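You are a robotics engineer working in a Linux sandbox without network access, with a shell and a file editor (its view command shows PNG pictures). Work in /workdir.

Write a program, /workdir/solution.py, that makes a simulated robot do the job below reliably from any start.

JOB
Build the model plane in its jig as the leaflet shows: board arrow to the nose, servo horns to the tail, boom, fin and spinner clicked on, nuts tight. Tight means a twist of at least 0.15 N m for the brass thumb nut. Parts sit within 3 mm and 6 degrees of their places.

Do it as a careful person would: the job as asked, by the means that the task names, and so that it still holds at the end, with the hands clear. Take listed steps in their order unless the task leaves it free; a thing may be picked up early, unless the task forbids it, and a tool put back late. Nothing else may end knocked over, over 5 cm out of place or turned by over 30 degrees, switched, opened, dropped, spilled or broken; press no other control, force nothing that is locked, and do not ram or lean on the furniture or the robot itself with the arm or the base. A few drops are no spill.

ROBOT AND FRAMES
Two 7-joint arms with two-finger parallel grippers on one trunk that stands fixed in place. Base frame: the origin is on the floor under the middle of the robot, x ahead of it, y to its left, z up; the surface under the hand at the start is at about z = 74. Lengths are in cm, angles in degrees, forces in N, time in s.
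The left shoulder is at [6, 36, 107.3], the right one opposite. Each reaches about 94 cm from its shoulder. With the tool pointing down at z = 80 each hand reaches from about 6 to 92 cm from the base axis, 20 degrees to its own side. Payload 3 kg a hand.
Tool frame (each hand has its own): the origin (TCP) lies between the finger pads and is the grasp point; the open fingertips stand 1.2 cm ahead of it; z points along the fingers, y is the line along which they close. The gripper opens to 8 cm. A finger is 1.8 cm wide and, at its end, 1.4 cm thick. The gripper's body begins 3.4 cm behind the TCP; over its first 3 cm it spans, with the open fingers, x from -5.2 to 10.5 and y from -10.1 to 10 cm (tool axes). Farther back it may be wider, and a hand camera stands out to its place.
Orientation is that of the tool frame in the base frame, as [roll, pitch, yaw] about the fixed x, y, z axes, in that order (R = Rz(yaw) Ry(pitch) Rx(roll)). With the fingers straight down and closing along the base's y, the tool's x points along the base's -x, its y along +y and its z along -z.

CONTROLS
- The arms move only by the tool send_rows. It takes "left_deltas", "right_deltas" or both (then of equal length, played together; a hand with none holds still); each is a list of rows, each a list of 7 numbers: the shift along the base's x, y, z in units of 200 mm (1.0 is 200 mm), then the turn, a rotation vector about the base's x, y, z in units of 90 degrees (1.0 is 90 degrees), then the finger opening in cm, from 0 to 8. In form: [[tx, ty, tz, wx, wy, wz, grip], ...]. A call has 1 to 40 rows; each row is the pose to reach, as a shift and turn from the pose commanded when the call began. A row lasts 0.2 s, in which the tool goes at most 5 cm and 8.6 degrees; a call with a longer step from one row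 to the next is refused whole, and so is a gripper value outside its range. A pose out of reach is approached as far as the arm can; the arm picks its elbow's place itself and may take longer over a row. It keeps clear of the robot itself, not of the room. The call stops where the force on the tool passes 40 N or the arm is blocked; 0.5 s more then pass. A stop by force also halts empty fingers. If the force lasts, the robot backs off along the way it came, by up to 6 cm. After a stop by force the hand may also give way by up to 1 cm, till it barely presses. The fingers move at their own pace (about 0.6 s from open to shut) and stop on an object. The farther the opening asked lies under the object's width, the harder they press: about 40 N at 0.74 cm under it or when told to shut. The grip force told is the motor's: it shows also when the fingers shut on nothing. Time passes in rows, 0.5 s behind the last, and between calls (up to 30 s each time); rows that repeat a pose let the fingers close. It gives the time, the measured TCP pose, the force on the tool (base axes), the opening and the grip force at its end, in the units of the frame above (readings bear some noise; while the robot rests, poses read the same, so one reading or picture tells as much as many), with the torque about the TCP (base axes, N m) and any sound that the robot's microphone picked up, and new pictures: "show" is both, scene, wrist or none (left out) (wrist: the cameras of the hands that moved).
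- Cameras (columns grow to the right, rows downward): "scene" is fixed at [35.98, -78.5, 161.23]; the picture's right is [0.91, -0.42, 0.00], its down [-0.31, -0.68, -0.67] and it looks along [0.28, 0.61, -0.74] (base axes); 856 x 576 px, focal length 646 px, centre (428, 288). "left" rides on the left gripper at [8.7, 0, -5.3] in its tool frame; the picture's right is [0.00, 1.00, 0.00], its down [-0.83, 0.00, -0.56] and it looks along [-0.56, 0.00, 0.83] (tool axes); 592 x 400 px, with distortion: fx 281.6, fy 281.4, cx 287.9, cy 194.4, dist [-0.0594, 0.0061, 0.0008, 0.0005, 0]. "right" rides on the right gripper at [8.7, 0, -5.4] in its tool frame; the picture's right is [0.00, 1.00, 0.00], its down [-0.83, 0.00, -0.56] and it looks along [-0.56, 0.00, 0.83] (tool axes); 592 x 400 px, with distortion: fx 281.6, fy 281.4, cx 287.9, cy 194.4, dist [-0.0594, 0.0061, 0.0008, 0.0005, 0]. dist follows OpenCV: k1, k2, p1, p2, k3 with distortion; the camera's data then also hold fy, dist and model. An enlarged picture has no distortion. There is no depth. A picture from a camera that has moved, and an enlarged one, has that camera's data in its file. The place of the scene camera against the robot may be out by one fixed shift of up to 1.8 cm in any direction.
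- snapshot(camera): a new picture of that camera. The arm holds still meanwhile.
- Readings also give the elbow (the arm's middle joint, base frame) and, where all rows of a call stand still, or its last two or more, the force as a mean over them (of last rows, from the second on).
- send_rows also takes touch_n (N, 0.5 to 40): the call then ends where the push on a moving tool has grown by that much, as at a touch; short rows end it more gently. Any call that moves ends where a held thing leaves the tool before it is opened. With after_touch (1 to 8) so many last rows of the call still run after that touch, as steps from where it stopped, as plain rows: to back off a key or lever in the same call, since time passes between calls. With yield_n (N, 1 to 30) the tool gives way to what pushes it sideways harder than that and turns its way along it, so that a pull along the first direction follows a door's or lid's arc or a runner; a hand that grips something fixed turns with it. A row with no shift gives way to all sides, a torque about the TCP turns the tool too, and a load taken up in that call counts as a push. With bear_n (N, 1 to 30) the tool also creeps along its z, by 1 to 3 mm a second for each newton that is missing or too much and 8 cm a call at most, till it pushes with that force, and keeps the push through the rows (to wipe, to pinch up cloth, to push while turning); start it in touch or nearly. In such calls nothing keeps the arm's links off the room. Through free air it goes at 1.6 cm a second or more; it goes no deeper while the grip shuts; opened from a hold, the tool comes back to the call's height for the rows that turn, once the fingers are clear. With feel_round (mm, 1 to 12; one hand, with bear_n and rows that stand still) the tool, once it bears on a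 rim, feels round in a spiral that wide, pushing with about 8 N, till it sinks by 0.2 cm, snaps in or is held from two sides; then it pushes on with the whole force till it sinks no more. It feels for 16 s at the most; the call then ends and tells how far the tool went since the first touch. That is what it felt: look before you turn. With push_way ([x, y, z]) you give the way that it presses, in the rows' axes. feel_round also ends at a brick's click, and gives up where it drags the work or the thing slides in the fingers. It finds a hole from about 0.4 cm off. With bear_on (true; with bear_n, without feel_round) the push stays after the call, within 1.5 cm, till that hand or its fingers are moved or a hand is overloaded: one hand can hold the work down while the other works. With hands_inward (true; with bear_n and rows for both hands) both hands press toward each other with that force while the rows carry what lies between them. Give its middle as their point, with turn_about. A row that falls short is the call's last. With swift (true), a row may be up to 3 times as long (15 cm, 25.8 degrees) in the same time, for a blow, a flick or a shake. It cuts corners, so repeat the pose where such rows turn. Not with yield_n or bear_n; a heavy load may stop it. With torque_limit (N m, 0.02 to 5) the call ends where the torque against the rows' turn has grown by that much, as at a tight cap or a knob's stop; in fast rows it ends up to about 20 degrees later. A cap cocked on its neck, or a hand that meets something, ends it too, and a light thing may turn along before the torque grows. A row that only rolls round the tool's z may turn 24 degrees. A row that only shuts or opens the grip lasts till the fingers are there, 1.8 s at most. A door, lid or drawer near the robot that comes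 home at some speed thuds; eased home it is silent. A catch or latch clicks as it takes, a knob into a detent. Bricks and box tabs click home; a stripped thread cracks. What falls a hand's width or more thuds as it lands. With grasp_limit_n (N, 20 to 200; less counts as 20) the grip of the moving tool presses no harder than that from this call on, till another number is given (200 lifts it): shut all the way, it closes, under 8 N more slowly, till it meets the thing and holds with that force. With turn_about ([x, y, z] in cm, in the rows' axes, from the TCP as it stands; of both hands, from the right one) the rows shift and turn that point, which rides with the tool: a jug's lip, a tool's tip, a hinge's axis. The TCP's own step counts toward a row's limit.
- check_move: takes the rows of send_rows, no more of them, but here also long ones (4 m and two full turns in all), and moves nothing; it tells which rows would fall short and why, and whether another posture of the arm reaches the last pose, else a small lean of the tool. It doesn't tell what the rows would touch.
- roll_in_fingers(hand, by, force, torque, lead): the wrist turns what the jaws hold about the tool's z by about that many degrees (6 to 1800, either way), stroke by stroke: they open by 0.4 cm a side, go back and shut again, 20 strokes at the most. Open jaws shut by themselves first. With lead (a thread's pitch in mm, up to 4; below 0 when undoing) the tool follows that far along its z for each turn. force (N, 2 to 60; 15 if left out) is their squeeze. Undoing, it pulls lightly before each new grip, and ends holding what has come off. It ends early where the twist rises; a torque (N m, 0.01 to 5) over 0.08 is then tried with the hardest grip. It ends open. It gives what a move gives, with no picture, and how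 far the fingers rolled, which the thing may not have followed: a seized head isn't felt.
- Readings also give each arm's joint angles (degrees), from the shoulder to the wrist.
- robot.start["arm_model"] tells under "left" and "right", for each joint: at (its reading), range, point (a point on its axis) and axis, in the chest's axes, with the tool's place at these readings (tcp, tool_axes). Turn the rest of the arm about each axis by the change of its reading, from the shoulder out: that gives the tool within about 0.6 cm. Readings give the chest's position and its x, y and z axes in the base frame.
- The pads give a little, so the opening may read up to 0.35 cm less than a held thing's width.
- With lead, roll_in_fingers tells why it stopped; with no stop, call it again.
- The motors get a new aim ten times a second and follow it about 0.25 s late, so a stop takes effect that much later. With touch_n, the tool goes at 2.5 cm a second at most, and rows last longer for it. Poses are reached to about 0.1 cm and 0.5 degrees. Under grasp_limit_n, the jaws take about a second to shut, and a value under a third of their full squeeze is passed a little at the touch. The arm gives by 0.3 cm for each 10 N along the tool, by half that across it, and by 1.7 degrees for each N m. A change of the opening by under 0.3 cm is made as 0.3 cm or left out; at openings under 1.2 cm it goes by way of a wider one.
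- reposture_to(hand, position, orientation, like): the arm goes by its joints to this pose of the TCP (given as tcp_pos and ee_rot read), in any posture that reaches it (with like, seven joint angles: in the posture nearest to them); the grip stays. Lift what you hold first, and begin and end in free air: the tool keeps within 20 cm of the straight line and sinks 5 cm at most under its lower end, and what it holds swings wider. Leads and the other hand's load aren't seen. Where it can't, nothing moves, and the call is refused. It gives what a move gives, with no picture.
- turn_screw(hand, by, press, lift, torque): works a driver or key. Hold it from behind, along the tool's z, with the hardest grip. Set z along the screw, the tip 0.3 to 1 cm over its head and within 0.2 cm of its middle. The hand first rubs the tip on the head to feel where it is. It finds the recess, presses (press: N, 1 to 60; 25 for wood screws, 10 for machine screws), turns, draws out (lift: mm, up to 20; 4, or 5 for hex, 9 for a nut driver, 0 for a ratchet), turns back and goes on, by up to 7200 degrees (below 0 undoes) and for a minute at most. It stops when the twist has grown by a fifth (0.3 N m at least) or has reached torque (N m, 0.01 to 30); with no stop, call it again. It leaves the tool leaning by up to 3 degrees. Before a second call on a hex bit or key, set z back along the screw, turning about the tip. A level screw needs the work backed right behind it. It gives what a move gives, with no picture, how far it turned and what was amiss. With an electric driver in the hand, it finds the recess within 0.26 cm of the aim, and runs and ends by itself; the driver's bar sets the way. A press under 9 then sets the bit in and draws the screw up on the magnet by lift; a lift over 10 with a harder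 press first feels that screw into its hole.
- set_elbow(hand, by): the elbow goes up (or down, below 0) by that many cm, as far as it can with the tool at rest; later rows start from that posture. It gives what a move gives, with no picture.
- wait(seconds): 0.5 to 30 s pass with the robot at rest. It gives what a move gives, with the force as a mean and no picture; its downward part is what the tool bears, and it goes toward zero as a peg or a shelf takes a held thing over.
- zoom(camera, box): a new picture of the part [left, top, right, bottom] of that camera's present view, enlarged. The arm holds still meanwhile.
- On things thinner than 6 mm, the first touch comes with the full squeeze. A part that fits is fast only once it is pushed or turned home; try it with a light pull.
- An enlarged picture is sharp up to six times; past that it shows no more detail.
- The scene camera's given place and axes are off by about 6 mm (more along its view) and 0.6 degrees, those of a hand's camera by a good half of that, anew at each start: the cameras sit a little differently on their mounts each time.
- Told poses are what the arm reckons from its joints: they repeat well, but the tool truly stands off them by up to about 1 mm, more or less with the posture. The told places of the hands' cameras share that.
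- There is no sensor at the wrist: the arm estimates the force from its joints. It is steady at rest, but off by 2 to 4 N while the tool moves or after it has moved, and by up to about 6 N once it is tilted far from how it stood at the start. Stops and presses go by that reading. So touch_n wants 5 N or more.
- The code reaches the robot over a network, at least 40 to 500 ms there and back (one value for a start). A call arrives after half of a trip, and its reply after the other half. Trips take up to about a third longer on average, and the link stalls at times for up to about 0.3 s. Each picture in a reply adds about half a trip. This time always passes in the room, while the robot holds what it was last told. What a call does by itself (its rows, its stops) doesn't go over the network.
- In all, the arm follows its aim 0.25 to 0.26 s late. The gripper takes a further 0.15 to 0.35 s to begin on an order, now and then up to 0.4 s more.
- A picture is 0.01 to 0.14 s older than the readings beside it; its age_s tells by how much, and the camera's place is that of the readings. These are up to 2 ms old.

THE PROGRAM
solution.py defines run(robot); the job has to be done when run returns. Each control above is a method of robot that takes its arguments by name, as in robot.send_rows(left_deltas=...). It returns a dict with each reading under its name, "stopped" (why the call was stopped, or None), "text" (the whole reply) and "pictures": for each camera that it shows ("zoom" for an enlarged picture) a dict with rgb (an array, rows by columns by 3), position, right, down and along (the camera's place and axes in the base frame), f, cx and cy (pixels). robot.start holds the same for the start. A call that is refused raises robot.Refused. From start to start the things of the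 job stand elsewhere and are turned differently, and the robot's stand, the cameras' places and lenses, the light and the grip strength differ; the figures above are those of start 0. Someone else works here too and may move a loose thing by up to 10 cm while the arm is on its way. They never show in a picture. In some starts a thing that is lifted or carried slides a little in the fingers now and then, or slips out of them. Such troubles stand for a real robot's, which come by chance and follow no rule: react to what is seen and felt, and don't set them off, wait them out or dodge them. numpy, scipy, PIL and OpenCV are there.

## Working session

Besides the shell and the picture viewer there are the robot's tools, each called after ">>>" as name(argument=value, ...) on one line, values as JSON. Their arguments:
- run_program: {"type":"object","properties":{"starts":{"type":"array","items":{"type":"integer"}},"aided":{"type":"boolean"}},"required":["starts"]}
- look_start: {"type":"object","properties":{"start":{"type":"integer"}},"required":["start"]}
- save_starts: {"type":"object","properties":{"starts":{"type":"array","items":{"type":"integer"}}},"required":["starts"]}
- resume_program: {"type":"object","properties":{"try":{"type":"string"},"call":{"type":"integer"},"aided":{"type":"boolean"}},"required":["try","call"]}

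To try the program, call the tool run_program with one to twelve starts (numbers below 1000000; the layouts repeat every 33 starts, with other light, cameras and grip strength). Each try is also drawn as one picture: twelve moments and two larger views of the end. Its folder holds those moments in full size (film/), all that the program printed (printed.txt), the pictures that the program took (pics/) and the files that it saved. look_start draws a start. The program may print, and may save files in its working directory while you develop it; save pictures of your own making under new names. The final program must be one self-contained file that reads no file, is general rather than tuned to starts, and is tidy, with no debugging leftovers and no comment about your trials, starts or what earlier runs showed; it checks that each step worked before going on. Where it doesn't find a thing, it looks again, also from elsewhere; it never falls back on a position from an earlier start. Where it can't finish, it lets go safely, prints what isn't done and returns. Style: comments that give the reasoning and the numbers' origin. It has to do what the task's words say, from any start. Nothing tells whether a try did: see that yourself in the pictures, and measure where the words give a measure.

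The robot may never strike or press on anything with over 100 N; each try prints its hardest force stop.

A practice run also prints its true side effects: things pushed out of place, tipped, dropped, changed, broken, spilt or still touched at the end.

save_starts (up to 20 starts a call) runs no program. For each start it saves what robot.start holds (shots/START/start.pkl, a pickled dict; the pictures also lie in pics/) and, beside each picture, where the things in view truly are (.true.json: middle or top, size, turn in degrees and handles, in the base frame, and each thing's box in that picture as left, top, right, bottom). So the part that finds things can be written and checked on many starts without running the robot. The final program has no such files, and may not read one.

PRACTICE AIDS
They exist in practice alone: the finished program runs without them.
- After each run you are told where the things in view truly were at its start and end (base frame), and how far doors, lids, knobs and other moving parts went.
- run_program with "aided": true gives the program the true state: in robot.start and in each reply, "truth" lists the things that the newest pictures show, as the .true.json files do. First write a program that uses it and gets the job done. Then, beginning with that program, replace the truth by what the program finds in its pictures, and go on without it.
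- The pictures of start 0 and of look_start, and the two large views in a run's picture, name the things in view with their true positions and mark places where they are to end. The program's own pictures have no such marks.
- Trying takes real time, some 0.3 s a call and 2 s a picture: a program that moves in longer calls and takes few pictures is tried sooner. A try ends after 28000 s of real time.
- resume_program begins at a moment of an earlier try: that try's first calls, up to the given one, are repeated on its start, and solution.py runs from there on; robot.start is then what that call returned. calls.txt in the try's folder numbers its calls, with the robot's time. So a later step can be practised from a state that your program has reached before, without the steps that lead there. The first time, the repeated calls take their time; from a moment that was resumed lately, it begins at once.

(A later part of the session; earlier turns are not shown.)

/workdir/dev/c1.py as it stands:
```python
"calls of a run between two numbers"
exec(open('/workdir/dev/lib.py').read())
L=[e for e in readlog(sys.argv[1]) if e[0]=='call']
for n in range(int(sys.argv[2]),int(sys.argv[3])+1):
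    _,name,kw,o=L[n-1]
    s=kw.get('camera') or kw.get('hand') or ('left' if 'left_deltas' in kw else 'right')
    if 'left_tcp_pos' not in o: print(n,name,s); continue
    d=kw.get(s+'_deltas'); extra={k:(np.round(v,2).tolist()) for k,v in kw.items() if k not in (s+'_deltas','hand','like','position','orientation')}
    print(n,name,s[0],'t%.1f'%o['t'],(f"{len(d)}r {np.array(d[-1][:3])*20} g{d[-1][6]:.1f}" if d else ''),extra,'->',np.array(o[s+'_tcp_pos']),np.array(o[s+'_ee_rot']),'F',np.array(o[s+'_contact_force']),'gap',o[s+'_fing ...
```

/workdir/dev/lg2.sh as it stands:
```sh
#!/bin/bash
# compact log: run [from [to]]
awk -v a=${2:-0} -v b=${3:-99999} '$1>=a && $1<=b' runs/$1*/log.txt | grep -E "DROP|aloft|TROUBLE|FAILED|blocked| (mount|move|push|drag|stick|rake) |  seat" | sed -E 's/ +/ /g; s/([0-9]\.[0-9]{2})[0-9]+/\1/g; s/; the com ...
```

>>> run_program(starts=[203,236,204,237,176,177,178,179,180,182,184,185])

```text
start 203: the program ran to its end; ended at 739 s after 356 calls; force stops 0; side effects: none; picture: runs/047_start203/film.png
truly, at the start (base frame, cm): yellow battery middle [48.4, 21.5, 75.1], turned -3.0 degrees; purple receiver middle [51.0, 47.9, 74.9], turned -169.0 degrees; tail servo middle [64.4, 33.9, 75.8], turned -175.0 degrees; tail servo middle [48.4, 29.3, 75.8], turned 122.0 degrees; blue spacer middle [65.5, 40.8, 74.6], turned 103.0 degrees; blue spacer middle [47.9, -8.8, 74.6], turned -28.0 degrees; blue spacer middle [59.2, 36.7, 74.6], turned -22.0 degrees; blue spacer middle [78.9, 13.9, 74.6], turned -146.0 degrees; controller board middle [65.8, -32.4, 74.5], turned 19.0 degrees; cardboard tailplane middle [59.3, 23.5, 74.6], turned 8.0 degrees; green-tipped wing middle [48.3, -18.6, 75.5], turned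 -115.0 degrees; red-tipped wing middle [78.1, -24.8, 75.5], turned 175.0 degrees; wing bridge middle [92.1, 35.1, 74.4], turned 37.0 degrees; red motor middle [84.5, -10.9, 76.7], turned -61.0 degrees; small propeller middle [79.6, 5.2, 74.5], turned -155.0 degrees; tail boom middle [77.5, 25.3, 75.0], turned -43.0 degrees
truly, at the end (base frame, cm): yellow battery middle [67.0, -12.8, 82.0], turned -90.0 degrees; purple receiver middle [67.0, 6.9, 81.8], turned 90.0 degrees; tail servo middle [65.3, 2.5, 82.7], turned -90.0 degrees; tail servo middle [68.7, 2.5, 82.7], turned -90.0 degrees; blue spacer middle [68.8, -5.3, 81.5], turned -39.0 degrees; controller board middle [67.0, -3.6, 82.7], turned -90.0 degrees; cardboard tailplane middle [59.3, 23.5, 74.6], turned 8.0 degrees; green-tipped wing middle [48.3, -18.6, 75.5], turned -115.0 degrees; red-tipped wing middle [78.1, -24.8, 75.5], turned 175.0 degrees; wing bridge middle [80.7, 39.1, 74.4], turned 52.0 degrees; red motor middle [35.0, -1.5, 76.7], turned 130.0 degrees; small propeller middle [81.2, 12.5, 74.5], turned -167.0 degrees; tail boom middle [77.5, 25.3, 75.0], turned -43.0 degrees; cardboard fin middle [61.3, -46.7, 74.6], turned 26.0 degrees; brass thumb nut middle [59.6, -19.5, 74.6], turned 111.0 degrees; brass thumb nut middle [50.6, 3.1, 74.6], turned 127.0 degrees
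The job can't be finished: the spinner lies where no hand can take it.
Not mounted: boom, tailplane, fin, red-tipped wing, green-tipped wing, bridge, thumb nut, thumb nut, motor, propeller, spinner.
356 calls, sim 739 s, real 1771 s

start 236: the program ran to its end; ended at 1627 s after 784 calls; force stops 0; side effects: none; picture: runs/047_start236/film.png
truly, at the start (base frame, cm): yellow battery middle [48.4, 21.5, 75.1], turned -3.0 degrees; purple receiver middle [51.0, 47.9, 74.9], turned -169.0 degrees; tail servo middle [64.4, 33.9, 75.8], turned -175.0 degrees; tail servo middle [48.4, 29.3, 75.8], turned 122.0 degrees; blue spacer middle [65.5, 40.8, 74.6], turned 103.0 degrees; blue spacer middle [47.9, -8.8, 74.6], turned -28.0 degrees; blue spacer middle [59.2, 36.7, 74.6], turned -22.0 degrees; blue spacer middle [78.9, 13.9, 74.6], turned -146.0 degrees; controller board middle [65.8, -32.4, 74.5], turned 19.0 degrees; cardboard tailplane middle [59.3, 23.5, 74.6], turned 8.0 degrees; green-tipped wing middle [48.3, -18.6, 75.5], turned -115.0 degrees; red-tipped wing middle [78.1, -24.8, 75.5], turned 175.0 degrees; wing bridge middle [92.1, 35.1, 74.4], turned 37.0 degrees; red motor middle [84.5, -10.9, 76.7], turned -61.0 degrees; small propeller middle [79.6, 5.2, 74.5], turned -155.0 degrees; tail boom middle [77.5, 25.3, 75.0], turned -43.0 degrees
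truly, at the end (base frame, cm): yellow battery middle [67.1, -12.7, 82.0], turned 90.0 degrees; purple receiver middle [67.0, 6.9, 81.8], turned 90.0 degrees; tail servo middle [65.3, 2.6, 82.7], turned -90.0 degrees; tail servo middle [68.7, 2.6, 82.7], turned -90.0 degrees; blue spacer middle [68.8, -5.3, 81.5], turned -157.0 degrees; controller board middle [67.0, -3.5, 82.7], turned -90.0 degrees; green-tipped wing middle [55.2, -4.4, 82.9], turned -91.0 degrees; red-tipped wing middle [78.9, -4.6, 82.9], turned -90.0 degrees; wing bridge middle [67.0, -7.5, 84.8], turned 90.0 degrees; red motor middle [67.1, -19.2, 82.8], turned 90.0 degrees; small propeller middle [67.1, -20.4, 82.7], turned -49.0 degrees; tail boom middle [67.0, 18.6, 83.3], turned -90.0 degrees; brass thumb nut middle [72.5, -7.5, 85.8], turned 59.0 degrees; brass thumb nut middle [61.5, -7.5, 85.8], turned -93.0 degrees; white spinner middle [67.1, -22.4, 82.8], turned 180.0 degrees
REFUSED reposture_to it found no way there; nothing moved
REFUSED reposture_to it found no way there; nothing moved
REFUSED reposture_to it found no way there; nothing moved
REFUSED reposture_to it found no way there; nothing moved
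REFUSED reposture_to it found no way there; nothing moved
REFUSED reposture_to it found no way there; nothing moved
spinner: the right arm refused reposture_to: it found no way there; nothing moved
REFUSED reposture_to it found no way there; nothing moved
REFUSED reposture_to it found no way there; nothing moved
REFUSED reposture_to it found no way there; nothing moved
REFUSED reposture_to it found no way there; nothing moved
REFUSED reposture_to it found no way there; nothing moved
spinner: the right arm refused reposture_to: it found no way there; nothing moved
REFUSED reposture_to it found no way there; nothing moved
REFUSED reposture_to it found no way there; nothing moved
The plane is built.
771 calls, sim 1627 s, real 2139 s

start 204: the program ran to its end; ended at 1725 s after 813 calls; force stops 0; side effects: none; picture: runs/047_start204/film.png
truly, at the start (base frame, cm): yellow battery middle [69.9, 36.7, 75.1], turned -68.0 degrees; purple receiver middle [68.9, 45.6, 74.9], turned -104.0 degrees; tail servo middle [32.1, 35.6, 75.8], turned 120.0 degrees; tail servo middle [62.7, 47.3, 75.8], turned -137.0 degrees; blue spacer middle [82.5, 9.9, 74.6], turned -148.0 degrees; blue spacer middle [48.8, 44.5, 74.6], turned 14.0 degrees; blue spacer middle [49.6, 48.9, 74.6], turned 140.0 degrees; blue spacer middle [39.6, 22.8, 74.6], turned 45.0 degrees; controller board middle [73.0, -26.1, 74.5], turned 41.0 degrees; cardboard tailplane middle [55.4, 44.4, 74.6], turned -2.0 degrees; green-tipped wing middle [33.1, -30.1, 75.5], turned -46.0 degrees; red-tipped wing middle [75.0, -13.1, 75.5], turned -109.0 degrees; wing bridge middle [74.6, 9.5, 74.4], turned -140.0 degrees; red motor middle [59.8, -19.8, 76.7], turned -170.0 degrees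; small propeller middle [92.7, 40.6, 74.5], turned -104.0 degrees; tail boom middle [77.1, 27.1, 75.0], turned -88.0 degrees
truly, at the end (base frame, cm): yellow battery middle [62.0, -7.7, 82.0], turned 90.0 degrees; purple receiver middle [62.0, 12.0, 81.8], turned 90.0 degrees; tail servo middle [63.7, 7.6, 82.7], turned -90.0 degrees; tail servo middle [60.3, 7.6, 82.7], turned -90.0 degrees; blue spacer middle [60.2, -0.3, 81.5], turned 171.0 degrees; blue spacer middle [63.8, -0.3, 81.5], turned -64.0 degrees; controller board middle [61.9, 1.6, 82.7], turned -90.0 degrees; cardboard tailplane middle [62.0, 30.4, 83.4], turned -90.0 degrees; green-tipped wing middle [50.2, 0.6, 82.9], turned -91.0 degrees; red-tipped wing middle [73.7, 0.4, 82.9], turned -90.0 degrees; wing bridge middle [62.0, -2.5, 84.8], turned -90.0 degrees; red motor middle [61.9, -14.3, 82.8], turned 0.0 degrees; small propeller middle [61.9, -15.4, 82.7], turned 12.0 degrees; tail boom middle [62.0, 23.6, 83.3], turned -90.0 degrees; cardboard fin middle [62.0, 30.7, 88.0], turned -90.0 degrees; brass thumb nut middle [67.5, -2.5, 85.8], turned 29.0 degrees
battery: it has slipped out of the fingers
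battery: it has slipped out of the fingers
bridge: it has slipped out of the fingers
REFUSED reposture_to it found no way there; nothing moved
REFUSED reposture_to it found no way there; nothing moved
propeller: it has slipped out of the fingers
The plane is built.
811 calls, sim 1725 s, real 2420 s

start 237: the program ran to its end; ended at 1673 s after 730 calls; force stops 0; side effects: none; picture: runs/047_start237/film.png
truly, at the start (base frame, cm): yellow battery middle [69.9, 36.7, 75.1], turned -68.0 degrees; purple receiver middle [68.9, 45.6, 74.9], turned -104.0 degrees; tail servo middle [32.1, 35.6, 75.8], turned 120.0 degrees; tail servo middle [62.7, 47.3, 75.8], turned -137.0 degrees; blue spacer middle [82.5, 9.9, 74.6], turned -148.0 degrees; blue spacer middle [48.8, 44.5, 74.6], turned 14.0 degrees; blue spacer middle [49.6, 48.9, 74.6], turned 140.0 degrees; blue spacer middle [39.6, 22.8, 74.6], turned 45.0 degrees; controller board middle [73.0, -26.1, 74.5], turned 41.0 degrees; cardboard tailplane middle [55.4, 44.4, 74.6], turned -2.0 degrees; green-tipped wing middle [33.1, -30.1, 75.5], turned -46.0 degrees; red-tipped wing middle [75.0, -13.1, 75.5], turned -109.0 degrees; wing bridge middle [74.6, 9.5, 74.4], turned -140.0 degrees; red motor middle [59.8, -19.8, 76.7], turned -170.0 degrees; small propeller middle [92.7, 40.6, 74.5], turned -104.0 degrees; tail boom middle [77.1, 27.1, 75.0], turned -88.0 degrees
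truly, at the end (base frame, cm): yellow battery middle [62.0, -7.7, 82.0], turned -90.0 degrees; purple receiver middle [62.0, 11.9, 81.8], turned -90.0 degrees; tail servo middle [63.7, 7.6, 82.7], turned -90.0 degrees; tail servo middle [60.3, 7.6, 82.7], turned -90.0 degrees; blue spacer middle [63.8, -0.3, 81.5], turned 40.0 degrees; blue spacer middle [60.2, -0.3, 81.5], turned -157.0 degrees; controller board middle [62.0, 1.5, 82.7], turned -90.0 degrees; cardboard tailplane middle [61.9, 30.3, 83.4], turned -90.0 degrees; green-tipped wing middle [50.3, 0.5, 82.9], turned -91.0 degrees; red-tipped wing middle [73.8, 0.5, 82.9], turned -90.0 degrees; wing bridge middle [62.1, -2.4, 84.8], turned 90.0 degrees; red motor middle [62.1, -14.3, 82.8], turned 1.0 degrees; small propeller middle [62.1, -15.4, 82.7], turned -167.0 degrees; tail boom middle [62.0, 23.6, 83.3], turned -90.0 degrees; cardboard fin middle [62.0, 30.7, 88.0], turned -89.0 degrees; brass thumb nut middle [67.5, -2.5, 85.8], turned -53.0 degrees
spacer: it isn't where it was
boom: it has moved a little
boom: it has moved a little
REFUSED reposture_to it found no way there; nothing moved
REFUSED reposture_to it found no way there; nothing moved
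REFUSED reposture_to it found no way there; nothing moved
The plane is built.
727 calls, sim 1673 s, real 2221 s

start 176: the program ran to its end; ended at 1509 s after 704 calls; force stops 0; side effects: none; picture: runs/047_start176/film.png
truly, at the start (base frame, cm): yellow battery middle [63.7, 32.2, 75.1], turned 72.0 degrees; purple receiver middle [53.1, 4.6, 74.9], turned 4.0 degrees; tail servo middle [46.9, 6.1, 75.8], turned 115.0 degrees; tail servo middle [43.9, 25.4, 75.8], turned -178.0 degrees; blue spacer middle [46.6, 13.7, 74.6], turned 103.0 degrees; blue spacer middle [80.8, 5.0, 74.6], turned 156.0 degrees; blue spacer middle [77.2, -0.1, 74.6], turned 4.0 degrees; blue spacer middle [45.5, -27.0, 74.6], turned -64.0 degrees; controller board middle [75.6, -18.3, 74.5], turned 45.0 degrees; cardboard tailplane middle [49.8, 46.7, 74.6], turned 111.0 degrees; green-tipped wing middle [45.6, -41.5, 75.5], turned -69.0 degrees; red-tipped wing middle [77.1, -36.9, 75.5], turned -16.0 degrees; wing bridge middle [91.0, 25.2, 74.4], turned 0.0 degrees; red motor middle [40.7, -2.7, 76.7], turned 160.0 degrees; small propeller middle [79.9, 18.2, 74.5], turned 98.0 degrees; tail boom middle [69.6, 18.7, 75.9], turned -87.0 degrees
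truly, at the end (base frame, cm): yellow battery middle [62.0, -17.7, 82.0], turned -90.0 degrees; purple receiver middle [62.0, 2.0, 81.8], turned -90.0 degrees; tail servo middle [63.8, -2.4, 82.7], turned -90.0 degrees; tail servo middle [60.3, -2.4, 82.7], turned -90.0 degrees; controller board middle [62.1, -8.5, 82.7], turned -90.0 degrees; green-tipped wing middle [50.2, -9.5, 82.9], turned -90.0 degrees; red-tipped wing middle [73.9, -9.5, 82.9], turned -90.0 degrees; wing bridge middle [62.0, -12.5, 84.8], turned 90.0 degrees; red motor middle [62.1, -24.3, 82.8], turned 180.0 degrees; small propeller middle [62.1, -25.4, 82.7], turned 7.0 degrees; tail boom middle [62.0, 13.6, 83.3], turned -90.0 degrees; brass thumb nut middle [67.5, -12.5, 85.8], turned -50.0 degrees; brass thumb nut middle [56.5, -12.5, 85.8], turned -88.0 degrees; white spinner middle [62.1, -27.4, 82.8], turned -1.0 degrees
receiver: it has slipped out of the fingers
receiver: it isn't where it was
receiver: it isn't where it was
bridge: it has moved a little
bridge: it has moved a little
bridge: it has moved a little
bridge: it has moved a little
REFUSED reposture_to it found no way there; nothing moved
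REFUSED reposture_to it found no way there; nothing moved
propeller: it isn't where it was
The plane is built.
702 calls, sim 1509 s, real 1823 s

start 177: the program ran to its end; ended at 1518 s after 660 calls; force stops 0; side effects: none; picture: runs/047_start177/film.png
truly, at the start (base frame, cm): yellow battery middle [91.5, 29.6, 75.1], turned -59.0 degrees; purple receiver middle [77.6, 19.5, 74.9], turned 157.0 degrees; tail servo middle [54.2, 18.8, 75.8], turned 7.0 degrees; tail servo middle [77.3, 48.1, 75.8], turned -11.0 degrees; blue spacer middle [38.7, 42.6, 74.6], turned 3.0 degrees; blue spacer middle [52.1, 22.9, 74.6], turned -170.0 degrees; blue spacer middle [48.8, 20.2, 74.6], turned -11.0 degrees; blue spacer middle [54.3, 29.3, 74.6], turned -136.0 degrees; controller board middle [76.0, -14.6, 74.5], turned 9.0 degrees; cardboard tailplane middle [57.1, 52.2, 74.6], turned -174.0 degrees; green-tipped wing middle [42.0, -12.9, 75.5], turned -79.0 degrees; red-tipped wing middle [56.3, -29.0, 75.5], turned 118.0 degrees; wing bridge middle [81.2, 34.9, 74.4], turned -26.0 degrees; red motor middle [38.0, -0.7, 76.7], turned 70.0 degrees; small propeller middle [80.3, 65.6, 74.5], turned 83.0 degrees; tail boom middle [69.0, 23.2, 75.0], turned -101.0 degrees
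truly, at the end (base frame, cm): yellow battery middle [62.1, 2.4, 82.0], turned -90.0 degrees; purple receiver middle [62.0, 22.0, 81.8], turned -90.0 degrees; tail servo middle [60.3, 17.6, 82.7], turned -90.0 degrees; tail servo middle [63.7, 17.6, 82.7], turned -90.0 degrees; blue spacer middle [63.8, 9.7, 81.5], turned -167.0 degrees; blue spacer middle [60.2, 9.7, 81.5], turned 38.0 degrees; controller board middle [62.0, 11.6, 82.7], turned -90.0 degrees; cardboard tailplane middle [62.1, 40.3, 83.4], turned -90.0 degrees; green-tipped wing middle [50.2, 10.5, 82.9], turned -90.0 degrees; red-tipped wing middle [73.9, 10.4, 82.9], turned -90.0 degrees; wing bridge middle [62.1, 7.5, 84.8], turned 90.0 degrees; red motor middle [62.1, -4.2, 82.8], turned -180.0 degrees; small propeller middle [62.1, -5.4, 82.7], turned 4.0 degrees; tail boom middle [62.0, 33.6, 83.3], turned -90.0 degrees; cardboard fin middle [62.0, 40.7, 88.0], turned -90.0 degrees; brass thumb nut middle [56.5, 7.5, 85.8], turned -59.0 degrees
REFUSED reposture_to it found no way there; nothing moved
spinner: it has slipped out of the fingers
The plane is built.
659 calls, sim 1518 s, real 1801 s

start 178: the program ran to its end; ended at 1470 s after 701 calls; force stops 0; side effects: none; picture: runs/047_start178/film.png
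truly, at the start (base frame, cm): yellow battery middle [70.7, 56.7, 75.1], turned -163.0 degrees; purple receiver middle [74.8, 49.5, 74.9], turned -58.0 degrees; tail servo middle [50.2, 20.4, 75.8], turned 0.0 degrees; tail servo middle [76.1, 21.0, 75.8], turned -25.0 degrees; blue spacer middle [56.9, 22.9, 74.6], turned -165.0 degrees; blue spacer middle [56.6, 12.6, 74.6], turned -13.0 degrees; blue spacer middle [60.3, -6.9, 74.6], turned -62.0 degrees; blue spacer middle [59.8, 18.0, 74.6], turned 170.0 degrees; controller board middle [65.0, -43.0, 74.5], turned -117.0 degrees; cardboard tailplane middle [71.7, 39.4, 74.6], turned 86.0 degrees; green-tipped wing middle [54.3, -21.8, 75.5], turned -99.0 degrees; red-tipped wing middle [43.1, -0.4, 75.5], turned 24.0 degrees; wing bridge middle [82.4, 26.6, 74.4], turned 100.0 degrees; red motor middle [77.5, 5.8, 76.7], turned -81.0 degrees; small propeller middle [91.3, 41.9, 74.5], turned 121.0 degrees; tail boom middle [82.2, -5.9, 75.0], turned 47.0 degrees
truly, at the end (base frame, cm): yellow battery middle [67.0, -7.7, 82.0], turned 90.0 degrees; purple receiver middle [67.0, 12.0, 81.8], turned -90.0 degrees; tail servo middle [68.7, 7.6, 82.7], turned -90.0 degrees; tail servo middle [65.3, 7.6, 82.7], turned -90.0 degrees; blue spacer middle [68.8, -0.3, 81.5], turned -99.0 degrees; controller board middle [67.0, 1.5, 82.7], turned -90.0 degrees; cardboard tailplane middle [67.0, 30.4, 83.4], turned -90.0 degrees; green-tipped wing middle [55.2, 0.5, 82.9], turned -91.0 degrees; red-tipped wing middle [78.8, 0.5, 82.9], turned -90.0 degrees; wing bridge middle [67.0, -2.4, 84.8], turned 90.0 degrees; red motor middle [67.1, -14.3, 82.8], turned -89.0 degrees; small propeller middle [67.1, -15.4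, 82.7], turned 8.0 degrees; tail boom middle [67.0, 23.6, 83.3], turned -90.0 degrees; cardboard fin middle [67.0, 30.7, 88.0], turned -90.0 degrees; brass thumb nut middle [72.5, -2.5, 85.8], turned 37.0 degrees; brass thumb nut middle [61.5, -2.5, 85.8], turned -169.0 degrees
tailplane: it has moved a little
tailplane: it has moved a little
The plane is built.
701 calls, sim 1470 s, real 1873 s

start 179: the program ran to its end; ended at 2160 s after 1176 calls; force stops 0; side effects: none; picture: runs/047_start179/film.png
truly, at the start (base frame, cm): yellow battery middle [30.7, 20.8, 75.1], turned -92.0 degrees; purple receiver middle [48.2, 21.9, 74.9], turned -58.0 degrees; tail servo middle [58.7, 44.2, 75.8], turned -160.0 degrees; tail servo middle [56.4, 26.9, 75.8], turned 36.0 degrees; blue spacer middle [73.0, 46.9, 74.6], turned -82.0 degrees; blue spacer middle [38.1, 18.0, 74.6], turned -8.0 degrees; blue spacer middle [44.6, 46.9, 74.6], turned -165.0 degrees; blue spacer middle [50.7, 27.6, 74.6], turned 170.0 degrees; controller board middle [58.4, -46.0, 74.5], turned 98.0 degrees; cardboard tailplane middle [57.0, 37.2, 74.6], turned 96.0 degrees; green-tipped wing middle [33.9, -1.0, 75.5], turned -144.0 degrees; red-tipped wing middle [63.8, -27.2, 75.5], turned -59.0 degrees; wing bridge middle [79.8, 23.1, 74.4], turned -142.0 degrees; red motor middle [82.1, -1.9, 76.7], turned -133.0 degrees; small propeller middle [87.2, 39.0, 74.5], turned 105.0 degrees; tail boom middle [70.4, 14.1, 75.0], turned 96.0 degrees
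truly, at the end (base frame, cm): yellow battery middle [62.2, -2.6, 79.7], turned 86.0 degrees; purple receiver middle [63.7, 16.6, 83.1], turned -94.0 degrees; tail servo middle [64.9, 12.1, 83.4], turned -94.0 degrees; tail servo middle [61.6, 12.4, 83.0], turned -95.0 degrees; blue spacer middle [64.9, 8.0, 81.5], turned 29.0 degrees; blue spacer middle [64.6, 4.5, 80.9], turned 135.0 degrees; blue spacer middle [61.4, 8.4, 81.1], turned 38.0 degrees; controller board middle [62.8, 6.3, 82.1], turned -94.0 degrees; cardboard tailplane middle [64.9, 34.3, 88.0], turned -94.0 degrees; green-tipped wing middle [51.1, 6.3, 80.6], turned -95.0 degrees; red-tipped wing middle [74.4, 3.9, 83.6], turned -95.0 degrees; wing bridge middle [62.3, 1.9, 83.4], turned -95.0 degrees; red motor middle [61.3, -9.5, 81.1], turned -6.0 degrees; small propeller middle [64.1, -24.3, 74.8], turned 62.0 degrees; tail boom middle [64.4, 27.8, 86.7], turned -94.0 degrees; cardboard fin middle [64.3, 34.0, 92.6], turned -93.0 degrees
battery: it has slipped out of the fingers
thumb nut: it has slipped out of the fingers
thumb nut: it has moved a little
propeller: it isn't where it was
propeller: it has slipped out of the fingers
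REFUSED reposture_to it found no way there; nothing moved
propeller: it has slipped out of the fingers
propeller: it isn't where it was
propeller: it isn't where it was
REFUSED reposture_to it found no way there; nothing moved
propeller: it doesn't show in its place
REFUSED reposture_to it found no way there; nothing moved
propeller: it doesn't show in its place
REFUSED reposture_to it found no way there; nothing moved
propeller: it doesn't show in its place
propeller: it doesn't show in its place
propeller: it doesn't show in its place
REFUSED reposture_to it found no way there; nothing moved
propeller: it doesn't show in its place
propeller: it isn't where it was
The job can't be finished: the propeller wasn't found.
Not mounted: propeller, spinner.
1171 calls, sim 2160 s, real 2427 s

start 180: the program ran to its end; ended at 1358 s after 649 calls; force stops 0; side effects: none; picture: runs/047_start180/film.png
truly, at the start (base frame, cm): yellow battery middle [69.4, 32.0, 75.1], turned 25.0 degrees; purple receiver middle [40.9, 29.2, 74.9], turned 97.0 degrees; tail servo middle [61.8, 21.6, 75.8], turned -110.0 degrees; tail servo middle [85.3, 30.9, 75.8], turned 15.0 degrees; blue spacer middle [46.5, 2.8, 74.6], turned 13.0 degrees; blue spacer middle [81.4, -8.3, 74.6], turned 170.0 degrees; blue spacer middle [56.6, 6.5, 74.6], turned 33.0 degrees; blue spacer middle [52.9, 13.8, 74.6], turned 25.0 degrees; controller board middle [78.7, -25.3, 74.5], turned -27.0 degrees; cardboard tailplane middle [46.7, 20.8, 74.6], turned 101.0 degrees; green-tipped wing middle [52.3, -38.2, 75.5], turned -92.0 degrees; red-tipped wing middle [73.8, -44.1, 75.5], turned -72.0 degrees; wing bridge middle [79.9, 5.6, 74.4], turned -5.0 degrees; red motor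 middle [50.5, -56.4, 76.7], turned 35.0 degrees; small propeller middle [92.1, 19.5, 74.5], turned -39.0 degrees; tail boom middle [70.6, 2.1, 75.0], turned -95.0 degrees
truly, at the end (base frame, cm): yellow battery middle [62.1, -22.6, 82.0], turned 90.0 degrees; purple receiver middle [62.1, -3.0, 81.8], turned -90.0 degrees; tail servo middle [63.7, -7.4, 82.7], turned -90.0 degrees; tail servo middle [60.4, -7.4, 82.7], turned -90.0 degrees; controller board middle [62.0, -13.4, 82.7], turned -90.0 degrees; cardboard tailplane middle [62.1, 15.3, 83.4], turned -91.0 degrees; green-tipped wing middle [50.3, -14.5, 82.9], turned -90.0 degrees; red-tipped wing middle [73.9, -14.5, 82.9], turned -89.0 degrees; wing bridge middle [62.1, -17.4, 84.8], turned -90.0 degrees; red motor middle [62.1, -29.3, 82.8], turned 180.0 degrees; small propeller middle [62.1, -30.4, 82.7], turned 7.0 degrees; tail boom middle [62.0, 8.6, 83.3], turned -90.0 degrees; brass thumb nut middle [67.5, -17.5, 85.8], turned 160.0 degrees; brass thumb nut middle [56.5, -17.5, 85.8], turned -103.0 degrees; white spinner middle [62.1, -32.4, 82.8], turned -26.0 degrees
REFUSED reposture_to it found no way there; nothing moved
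The plane is built.
648 calls, sim 1358 s, real 1709 s

start 182: the program ran to its end; ended at 1361 s after 630 calls; force stops 0; side effects: none; picture: runs/047_start182/film.png
truly, at the start (base frame, cm): yellow battery middle [60.1, 51.6, 75.1], turned -114.0 degrees; purple receiver middle [58.6, 28.1, 74.9], turned -151.0 degrees; tail servo middle [81.0, 51.6, 75.8], turned -136.0 degrees; tail servo middle [85.6, 12.5, 75.8], turned -62.0 degrees; blue spacer middle [57.2, 21.9, 74.6], turned -25.0 degrees; blue spacer middle [45.6, 12.0, 74.6], turned 137.0 degrees; blue spacer middle [58.1, 4.8, 74.6], turned 42.0 degrees; blue spacer middle [61.1, 3.4, 74.6], turned 2.0 degrees; controller board middle [56.9, -49.1, 74.5], turned 158.0 degrees; cardboard tailplane middle [48.1, 24.4, 74.6], turned 22.0 degrees; green-tipped wing middle [56.1, -25.6, 75.5], turned -85.0 degrees; red-tipped wing middle [78.9, -29.9, 75.5], turned -52.0 degrees; wing bridge middle [81.6, -12.2, 74.4], turned 71.0 degrees; red motor middle [85.9, 5.5, 76.7], turned -34.0 degrees; small propeller middle [86.4, 36.8, 74.5], turned -162.0 degrees; tail boom middle [68.7, 36.3, 75.0], turned -82.0 degrees
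truly, at the end (base frame, cm): yellow battery middle [67.0, -12.7, 82.0], turned 90.0 degrees; purple receiver middle [67.1, 6.9, 81.8], turned -90.0 degrees; tail servo middle [68.7, 2.6, 82.7], turned -90.0 degrees; tail servo middle [65.4, 2.6, 82.7], turned -90.0 degrees; blue spacer middle [68.9, -5.3, 81.5], turned -52.0 degrees; controller board middle [67.0, -3.5, 82.7], turned -90.0 degrees; cardboard tailplane middle [67.0, 25.3, 83.4], turned -90.0 degrees; green-tipped wing middle [55.3, -4.5, 82.9], turned -91.0 degrees; red-tipped wing middle [78.8, -4.6, 82.9], turned -90.0 degrees; wing bridge middle [67.1, -7.5, 84.8], turned -90.0 degrees; red motor middle [67.0, -19.3, 82.8], turned -90.0 degrees; small propeller middle [67.0, -20.4, 82.7], turned 4.0 degrees; tail boom middle [67.0, 18.6, 83.3], turned -90.0 degrees; cardboard fin middle [67.1, 25.7, 88.0], turned -90.0 degrees; brass thumb nut middle [61.5, -7.5, 85.8], turned 158.0 degrees; brass thumb nut middle [72.5, -7.5, 85.8], turned 34.0 degrees
bridge: it isn't where it was
REFUSED reposture_to it found no way there; nothing moved
The plane is built.
629 calls, sim 1361 s, real 1790 s

start 184: the program ran to its end; ended at 1354 s after 634 calls; force stops 0; side effects: none; picture: runs/047_start184/film.png
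truly, at the start (base frame, cm): yellow battery middle [48.7, 11.2, 75.1], turned 168.0 degrees; purple receiver middle [81.0, 13.7, 74.9], turned -180.0 degrees; tail servo middle [30.9, -10.3, 75.8], turned 41.0 degrees; tail servo middle [69.1, 40.2, 75.8], turned -88.0 degrees; blue spacer middle [55.4, 15.5, 74.6], turned 101.0 degrees; blue spacer middle [79.1, -2.5, 74.6], turned 48.0 degrees; blue spacer middle [73.5, 11.4, 74.6], turned 42.0 degrees; blue spacer middle [63.1, 23.9, 74.6], turned -130.0 degrees; controller board middle [68.4, -56.8, 74.5], turned -80.0 degrees; cardboard tailplane middle [49.0, 22.0, 74.6], turned -78.0 degrees; green-tipped wing middle [46.1, -50.0, 75.5], turned 149.0 degrees; red-tipped wing middle [76.6, -29.8, 75.5], turned -91.0 degrees; wing bridge middle [76.2, -7.9, 74.4], turned 105.0 degrees; red motor middle [64.4, -40.2, 76.7], turned 88.0 degrees; small propeller middle [78.7, 27.4, 74.5], turned -119.0 degrees; tail boom middle [48.2, -6.0, 75.0], turned -170.0 degrees
truly, at the end (base frame, cm): yellow battery middle [62.0, -22.7, 82.0], turned -90.0 degrees; purple receiver middle [61.9, -3.1, 81.8], turned -90.0 degrees; tail servo middle [60.2, -7.4, 82.7], turned -90.0 degrees; tail servo middle [63.6, -7.4, 82.7], turned -90.0 degrees; blue spacer middle [60.2, -15.3, 81.5], turned 9.0 degrees; blue spacer middle [63.8, -15.3, 81.5], turned 121.0 degrees; controller board middle [62.0, -13.5, 82.7], turned -90.0 degrees; cardboard tailplane middle [61.9, 15.3, 83.4], turned -90.0 degrees; green-tipped wing middle [50.2, -14.5, 82.9], turned -91.0 degrees; red-tipped wing middle [73.8, -14.5, 82.9], turned -90.0 degrees; wing bridge middle [62.0, -17.4, 84.8], turned -90.0 degrees; red motor middle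 [62.1, -29.2, 82.8], turned 90.0 degrees; small propeller middle [62.1, -30.4, 82.7], turned -72.0 degrees; tail boom middle [61.9, 8.6, 83.3], turned -90.0 degrees; cardboard fin middle [61.9, 15.7, 88.0], turned -89.0 degrees; brass thumb nut middle [56.5, -17.5, 85.8], turned 44.0 degrees
servo: it has slipped out of the fingers
boom: it has slipped out of the fingers
REFUSED reposture_to it found no way there; nothing moved
The plane is built.
633 calls, sim 1354 s, real 1683 s

start 185: the program ran to its end; ended at 1463 s after 694 calls; force stops 0; side effects: none; picture: runs/047_start185/film.png
truly, at the start (base frame, cm): yellow battery middle [79.2, 48.6, 75.1], turned 64.0 degrees; purple receiver middle [73.4, 16.6, 74.9], turned -84.0 degrees; tail servo middle [68.8, 48.6, 75.8], turned -59.0 degrees; tail servo middle [47.2, 50.2, 75.8], turned -128.0 degrees; blue spacer middle [45.1, -12.0, 74.6], turned 89.0 degrees; blue spacer middle [63.4, 47.0, 74.6], turned -17.0 degrees; blue spacer middle [75.4, 10.4, 74.6], turned -122.0 degrees; controller board middle [41.6, -31.1, 74.5], turned -110.0 degrees; cardboard tailplane middle [42.2, 10.7, 74.6], turned -137.0 degrees; green-tipped wing middle [61.3, -45.8, 75.5], turned -63.0 degrees; red-tipped wing middle [71.8, -28.6, 75.5], turned 66.0 degrees; wing bridge middle [68.9, 32.9, 74.4], turned 36.0 degrees; red motor middle [46.8, -20.7, 76.7], turned 81.0 degrees; small propeller middle [81.2, 33.6, 74.5], turned -116.0 degrees; tail boom middle [80.7, 3.3, 75.0], turned 91.0 degrees; cardboard fin middle [73.6, -16.8, 74.6], turned -106.0 degrees
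truly, at the end (base frame, cm): yellow battery middle [62.0, -12.7, 82.0], turned -91.0 degrees; purple receiver middle [62.0, 6.9, 81.8], turned -90.0 degrees; tail servo middle [60.3, 2.6, 82.7], turned -91.0 degrees; tail servo middle [63.7, 2.6, 82.7], turned -91.0 degrees; blue spacer middle [63.8, -5.3, 81.5], turned -141.0 degrees; controller board middle [62.0, -3.5, 82.7], turned -90.0 degrees; cardboard tailplane middle [62.0, 25.4, 83.4], turned -90.0 degrees; green-tipped wing middle [50.2, -4.5, 82.9], turned -90.0 degrees; red-tipped wing middle [73.8, -4.5, 82.9], turned -90.0 degrees; wing bridge middle [62.1, -7.5, 84.8], turned 90.0 degrees; red motor middle [62.1, -19.2, 82.8], turned 90.0 degrees; small propeller middle [62.1, -20.4, 82.7], turned 23.0 degrees; tail boom middle [62.0, 18.6, 83.3], turned -90.0 degrees; cardboard fin middle [62.0, 25.7, 88.0], turned -89.0 degrees; brass thumb nut middle [56.5, -7.5, 85.8], turned -9.0 degrees; brass thumb nut middle [67.5, -7.5, 85.8], turned -41.0 degrees
fin: it has moved a little
REFUSED reposture_to it found no way there; nothing moved
REFUSED reposture_to it found no way there; nothing moved
The plane is built.
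692 calls, sim 1463 s, real 2040 s
```

```bash
cd /workdir && sed -i 's/mount|move|push|drag|stick|rake/mount|move|push|drag|wipe/' dev/lg2.sh; awk '$1>=275' runs/047_start203/log.txt | grep -v "merit\|sight\|hold\|shut\|base\|seat\|  in \|press" | sed 's/np.float64//g; s/[()]//g' | cut -c1-150; echo; awk '$1>=275' runs/047_start236/log.txt | grep "spinner\|pushe\|TROUB" | grep -v merit| sed 's/np.float64//g; s/[()]//g' | cut -c1-150
```

```text
284 motor move r c1.8 w2.8+0.6/0.7 -10>-10 h[-0.45  0.    2.49]
300   down 0.05531965264439997
302   pushes [8.2, 0.55, 8.0, 0.58, 7.8, 0.59, 7.8, 0.58, 7.5, 0.52]
302 propeller push l c1.3 [ 0 -1  0] [167.3   6.8   8.9  -0.7   8.8   0.2  -0.1]
312   pushed None [-0.8 -1.4 -1.6]
320   pushes [-6.2, -0.54, -10.4, -0.78, -12.2, -1.08, -12.3, -1.11, -13.6, -1.39]
320   pushes [2.7, 0.12, 2.7, 0.06, 1.9, 0.05, 1.2, 0.11, 1.0, -0.12]
320   pushes [6.6, 0.37, 6.2, 0.3, 5.9, 0.24, 5.1, 0.2, 3.0, 0.11]
320 spinner wipe r c0.8 [1 0 0] [ -4.3  23.4  17.3   0.8   2.7 -43.8]
329   bears [ 73.48 -11.96  77.27] [2.54 0.3  4.36]
330   pushed None [-0.5 -0.9  0.5]
339   pushes [-2.1, -0.24, -7.0, -0.67, -10.6, -0.98, -11.2, -1.02, -11.6, -0.97]
339   pushes [1.6, 0.06, 0.9, -0.11, 0.6, -0.16, 0.1, -0.18, -0.5, -0.27]
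339   pushes [6.9, 0.4, 6.9, 0.31, 6.3, 0.29, 5.8, 0.23, 4.2, 0.26]
339 spinner wipe r c1.1 [1 0 0] [ -5.8  21.7  24.5  -4.    2.6 -47.2]
346   bears [74.45 -6.17 79.61] [ 0.91 -1.63  3.13]
347   pushed None [ 0.8 -1.1  1. ]
355   pushes [-11.7, -0.98, -13.1, -1.22, -13.9, -1.16, -14.4, -1.27, -14.5, -1.47]
355   pushes [-4.0, -0.41, -4.1, -0.46, -4.2, -0.47, -4.5, -0.45, -4.8, -0.48]
355   pushes [-1.3, -0.18, -1.4, -0.34, -1.5, -0.46, -2.7, -0.32, -2.9, -0.38]
355   pushes [-11.9, -1.0, -12.6, -1.16, -12.6, -1.2, -13.6, -1.26, -13.8, -1.17]
355   pushes [1.0, -0.17, -0.7, -0.21, -0.8, -0.28, -0.9, -0.12, -1.0, -0.13]
355   pushes [-4.3, -0.46, -4.8, -0.46, -4.8, -0.49, -5.0, -0.52, -5.0, -0.46]

308   pushes [8.4, 0.57, 8.3, 0.59, 8.2, 0.58, 8.1, 0.55, 8.0, 0.53]
317   pushed None [-1.3 -1.8 -0.7]
326   pushes [-7.5, -0.61, -9.4, -0.73, -9.6, -0.8, -11.3, -0.98, -12.8, -1.17]
326   pushes [3.3, 0.14, 3.0, 0.13, 2.8, 0.16, 1.5, -0.06, 1.4, -0.08]
326   pushes [6.8, 0.35, 6.1, 0.28, 3.3, 0.05, 2.9, 0.01, 1.8, 0.07]
326 spinner wipe r c0.7 [ 0 -1  0] [-3.8 22.6 14.3  0.5  3.  46.8]
336   pushed None [-1.5  1.5 -1.6]
665 spinner move r c0.4 w2.2+1.2/0.7 -2>-3 h[-0.91  0.    0.55]
684 spinner mount r c1.8 w2.2+1.2/0.7 +27>+20 h[-0.67  0.    1.08]
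695   TROUBLE the right arm refused reposture_to: it found no way there; nothing moved
705 spinner mount r c1.7 w2.2+1.2/0.7 +26>+20 h[-0.67  0.    1.08]
715   TROUBLE the right arm refused reposture_to: it found no way there; nothing moved
726 spinner move r c0.0 w2.2+1.2/0.7 -5>-3 h[-0.3   0.    0.53]
742 spinner mount r c3.1 w2.2+1.2/0.2 +17>+18 h[-0.66  0.    1.45]
```

```bash
cd /workdir && n=$(grep -m1 "motor mount" runs/047_start179/log.txt | cut -d' ' -f1); awk -v n=$n '$1>=n' runs/047_start179/log.txt | grep -v "merit" | sed 's/np.float64//g; s/  */ /g' | cut -c1-150 | head -60
```

```text
652 base 0.74/213 [-0.01 0.03 0.01] [ 0.03 0.02 -0.21] [0.08 0.18 0.3 ]
652 seat 0.75/758 [-0.02 -0.02 0.12] [-0.1 0.47 -0.32]
652 motor mount r c1.6 w2.8+1.2/0.7 +50>-40 h[-0.33 0. 2.58]
656 sight 0.70/588 [ 0.15 -0.14 -0.05] [ 0.03 0.08 -0.5 ]
659 sight 0.75/526 [ 0. 0.02 -0.03] [-0.01 -0.02 0.02]
660 shut gap 2.68 of 2.80 44.4
667 hold 0.74 0.74/739 [ 0.14 -0. 0.03] [-0.13 0.04 0.08] [ 0.15 -0. 0.02] [-0.13 0.03 0.09]
667 base 0.74/655 [-0.04 0. -0.02] [-0.12 -0.06 -0.22] [0.03 0.17 0.06]
669 in left 0.01 of 3.10 [ 0.3 1.3 -0.3] False
673 base 0.74/428 [-0.05 -0. -0. ] [ 0.13 -0.13 -0.23] [0.02 0.18 0.04]
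673 seat 0.75/828 [ 0.01 -0.01 -0.03] [-0.1 -0.5 0.05]
673 propeller move l c0.4 w1.5+1.2/0.7 +0>-0 h[0. 0. 1.4]
679 sight 0.01/571 [ 0.21 0.13 -0. ] [-0. 0. -0.57]
679 TROUBLE it isn't where it was
684 pushes [((3.2), (0.33)), ((3.0), (0.28)), ((2.7), (0.27)), ((2.3), (-0.0)), ((2.2), (-0.0))]
684 pushes [((10.9), 0.6), ((10.8), 0.6), ((10.8), 0.6), ((10.5), 0.6), ((10.5), 0.6)]
684 propeller wipe l c1.7 [0 1 0] [-37.7 -35. 0.1 4. 14.2 50. ]
687 sight 0.63/858 [-0.13 0.12 -0.02] [ 0.04 -0.04 -0.66]
691 bears [92.43 34.86 76.5 ] [ 1.91 -2.71 3.42]
692 pushed None [ 4.5 -4.1 6. ]
699 propeller move l c1.3 w1.5+1.2/0.7 -10>-10 h[0.18 0. 1.53]
703 sight 0.79/620 [-0.04 -0.08 0. ] [-0. -0.02 -0.17]
707 sight 0.63/656 [ 0.01 0.01 -0. ] [ 0.05 -0.01 0.01]
708 shut gap 1.39 of 1.50 44.1
710 TROUBLE it has slipped out of the fingers
715 propeller move l c1.4 w1.5+1.2/0.7 -10>-10 h[0.18 0. 1.53]
719 sight 0.79/616 [ 0.03 -0.05 -0.01] [-0.01 -0.02 -0.16]
723 sight 0.50/654 [-0.01 -0.02 -0.01] [-0.07 -0.02 -0.34]
724 shut gap 1.37 of 1.50 44.2
730 hold 0.28 0.77/523 [-0.04 -0.08 -0.1 ] [-0.24 0.98 -1.72] [-0.26 -0.02 0.07] [-0.26 -0.27 -4.45]
732 down 0.056738637328503747
734 propeller mount r c2.4 w1.5+1.2/0.7 +40>-50 h[-0.22 0. 1.73]
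739 sight 0.77/495 [ 0.05 -0.04 0.01] [-0. 0.01 0.01]
743 sight 0.68/541 [-0.02 0.04 -0.05] [ 0.01 0. -0.01]
744 shut gap 1.37 of 1.50 43.2
748 TROUBLE it has slipped out of the fingers
761 aloft propeller 0.69 0.67/1236 [ 17.49 -7.24 0.01 1.71 -3.99 126.99] None 0.06508186442863959
761 propeller mount r c2.8 w1.5+1.2/0.7 -20>+70 h[-0.19 0. 1.62]
765 sight 0.55/629 [-0.24 -0.17 0.13] [ 0.16 -0.25 -0.11]
769 sight 0.39/557 [ 0. 0.02 -0.04] [ 0.19 -0.3 -0.02]
769 TROUBLE it isn't where it was
783 aloft propeller 0.69 0.75/1214 [ 17.5 -7.25 -0.02 -1.04 3.73 -52.96] None 0.014891049274201595
783 propeller mount r c2.8 w1.5+1.2/0.7 -20>+70 h[0.19 0. 1.62]
787 sight 0.54/630 [-0.23 -0.14 0.1 ] [ 0.14 -0.23 -0.14]
791 sight 0.41/543 [ 0.26 0.19 -0.02] [ 0.12 -0.3 -0.08]
791 TROUBLE it isn't where it was
805 aloft propeller 0.69 0.77/1216 [ 17.48 -7.24 -0.02 -0.77 3.7 -52.94] None 0.015591125682823892
805 propeller mount r c3.9 w1.5+1.2/0.7 +40>-50 h[0.22 0. 1.73]
810 sight 0.77/471 [-0.09 -0.05 -0.04] [ 0.1 -0.04 0.05]
814 sight 0.64/517 [ 0.03 -0.01 0.07] [ 0.08 -0.1 0.06]
815 shut gap 1.37 of 1.50 44.3
822 hold 0.86 0.88/489 [0.02 0. 0.2 ] [-0.91 -6.49 0.53] [0.13 0. 0.15] [-0.96 -8.15 0.48]
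822 base 0.16/62 [-0. 0.08 0.05] [ 0.4 -0.09 -1.42] [0.07 1.07 0.14]
824 in left -0.01 of 2.13 [ 1. 0.9 -0.9] False
825 press 8 [ 62.05 -15.8 83.22] [ 1.36 0.8 -0.59] 
829 base 0.20/575 [ 0.02 -0.11 -0.11] [-0.67 0.27 1.38] [0.04 0.5 0.05]
829 seat 0.18/485 [ 0.01 -0.23 2.32] [ 0.32 -0.2 4.55]
829 TROUBLE it doesn't show in its place
834 propeller mount r c2.5 w1.5+1.2/0.7 +40>-50 h[-0.22 0. 1.73]
839 sight 0.80/493 [ 0.01 -0.07 -0. ] [-0.01 0. 0.08]
```

```bash
cd /workdir && python dev/c1.py 047_start179 744 762 | cut -c1-260; ls runs/047_start179/pics | awk -F_ '$1>=740 && $1<=830' | grep png | tr '\n' ' '; cat dev/v1.py
```

```text
744 send_rows r t1502.3 2r [0. 0. 0.] g0.0 {'grasp_limit_n': 200} -> [ 41.92 -19.01  75.82] [-180.   -40.1  124.7] F [1.5 1.2 0.4] gap 1.37  
745 send_rows r t1503.4 2r [0.04 0.03 2.11] g0.0 {} -> [ 41.93 -18.99  77.91] [-180.   -40.1  124.7] F [ 1.2  1.7 -0.1] gap 1.37  
746 reposture_to r t1506.0  {} -> [ 52.56 -18.54  84.62] [ 136.4    0.8 -164. ] F [ 0.5  2.3 -0.8] gap 1.37  
747 reposture_to r t1507.6  {} -> [ 57.12 -18.92  88.43] [ 151.5   24.2 -136. ] F [ 0.7  1.8 -0.2] gap 0.0 stopped (right hand): the held thing left the tool; the commanded pose 
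748 wait r t1509.1  {'seconds': 1} -> [ 57.09 -18.87  88.41] [ 151.4   24.1 -136.1] F [ 0.8  2.1 -0.3] gap 0.0  
749 send_rows r t1510.5 1r [0. 0. 0.] g8.0 {} -> [ 57.09 -18.87  88.41] [ 151.4   24.2 -136.1] F [ 0.7  2.  -0.3] gap 7.99  
750 reposture_to r t1513.2  {} -> [ 53.22 -20.15  95.55] [ 180.   -12.2 -161.7] F [ 0.   0.7 -0.1] gap 7.99  
751 snapshot right
752 reposture_to r t1515.8  {} -> [ 57.72 -22.99  95.52] [-179.9  -12.1  -81.2] F [-0.6  1.1 -1.2] gap 7.99  
753 snapshot right
754 reposture_to r t1520.2  {} -> [ 55.19 -15.26  95.48] [-179.8  -12.2  118.5] F [-0.3  1.1  0.9] gap 7.99  
755 snapshot right
756 reposture_to r t1525.6  {} -> [ 50.94 -17.6   95.93] [-179.9  -12.  -157.8] F [-0.2  1.6 -0.7] gap 7.99  
757 zoom right
758 reposture_to r t1528.2  {} -> [ 55.61 -20.11  95.93] [-179.9  -11.8  -77.7] F [-0.6  0.5 -0.6] gap 7.99  
759 zoom right
760 reposture_to r t1532.4  {} -> [ 52.58 -12.59  95.91] [179.9 -12.1 122.2] F [ 0.3  1.4 -1.2] gap 7.99  
761 zoom right
762 reposture_to r t1535.7  {} -> [ 52.89 -17.61  81.87] [-180.    20.1 -142.8] F [ 0.5  0.4 -0.6] gap 7.99  
742_zoom.png 743_left.png 753_left.png 755_left.png 758_zoom.png 759_left.png 762_zoom.png 763_left.png 769_left.png 771_left.png 774_zoom.png 775_left.png 778_zoom.png 779_left.png 785_zoom.png 786_left.png 794_zoom.png 795_right.png 799_zoom.png 800_right.png 809_right.png 811_right.png 813_right.png 815_zoom.png 817_zoom.png 819_zoom.png 822_zoom.png 823_right.png 826_zoom.png 827_right.png "pictures of a run at given call numbers"
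exec(open('/workdir/dev/lib.py').read())
L=Log(sys.argv[1]); ims=[]
for n in map(int,sys.argv[2:]):
    b=L.state(n); p=L.at(n)
    if p is None: print(n,L.calls[n-1][1]); continue
    ims.append(overlay(p,[t for t in b.things() if t[0] not in (NEXT_BENCH,)]))
mont(ims,3,'a',1)
```

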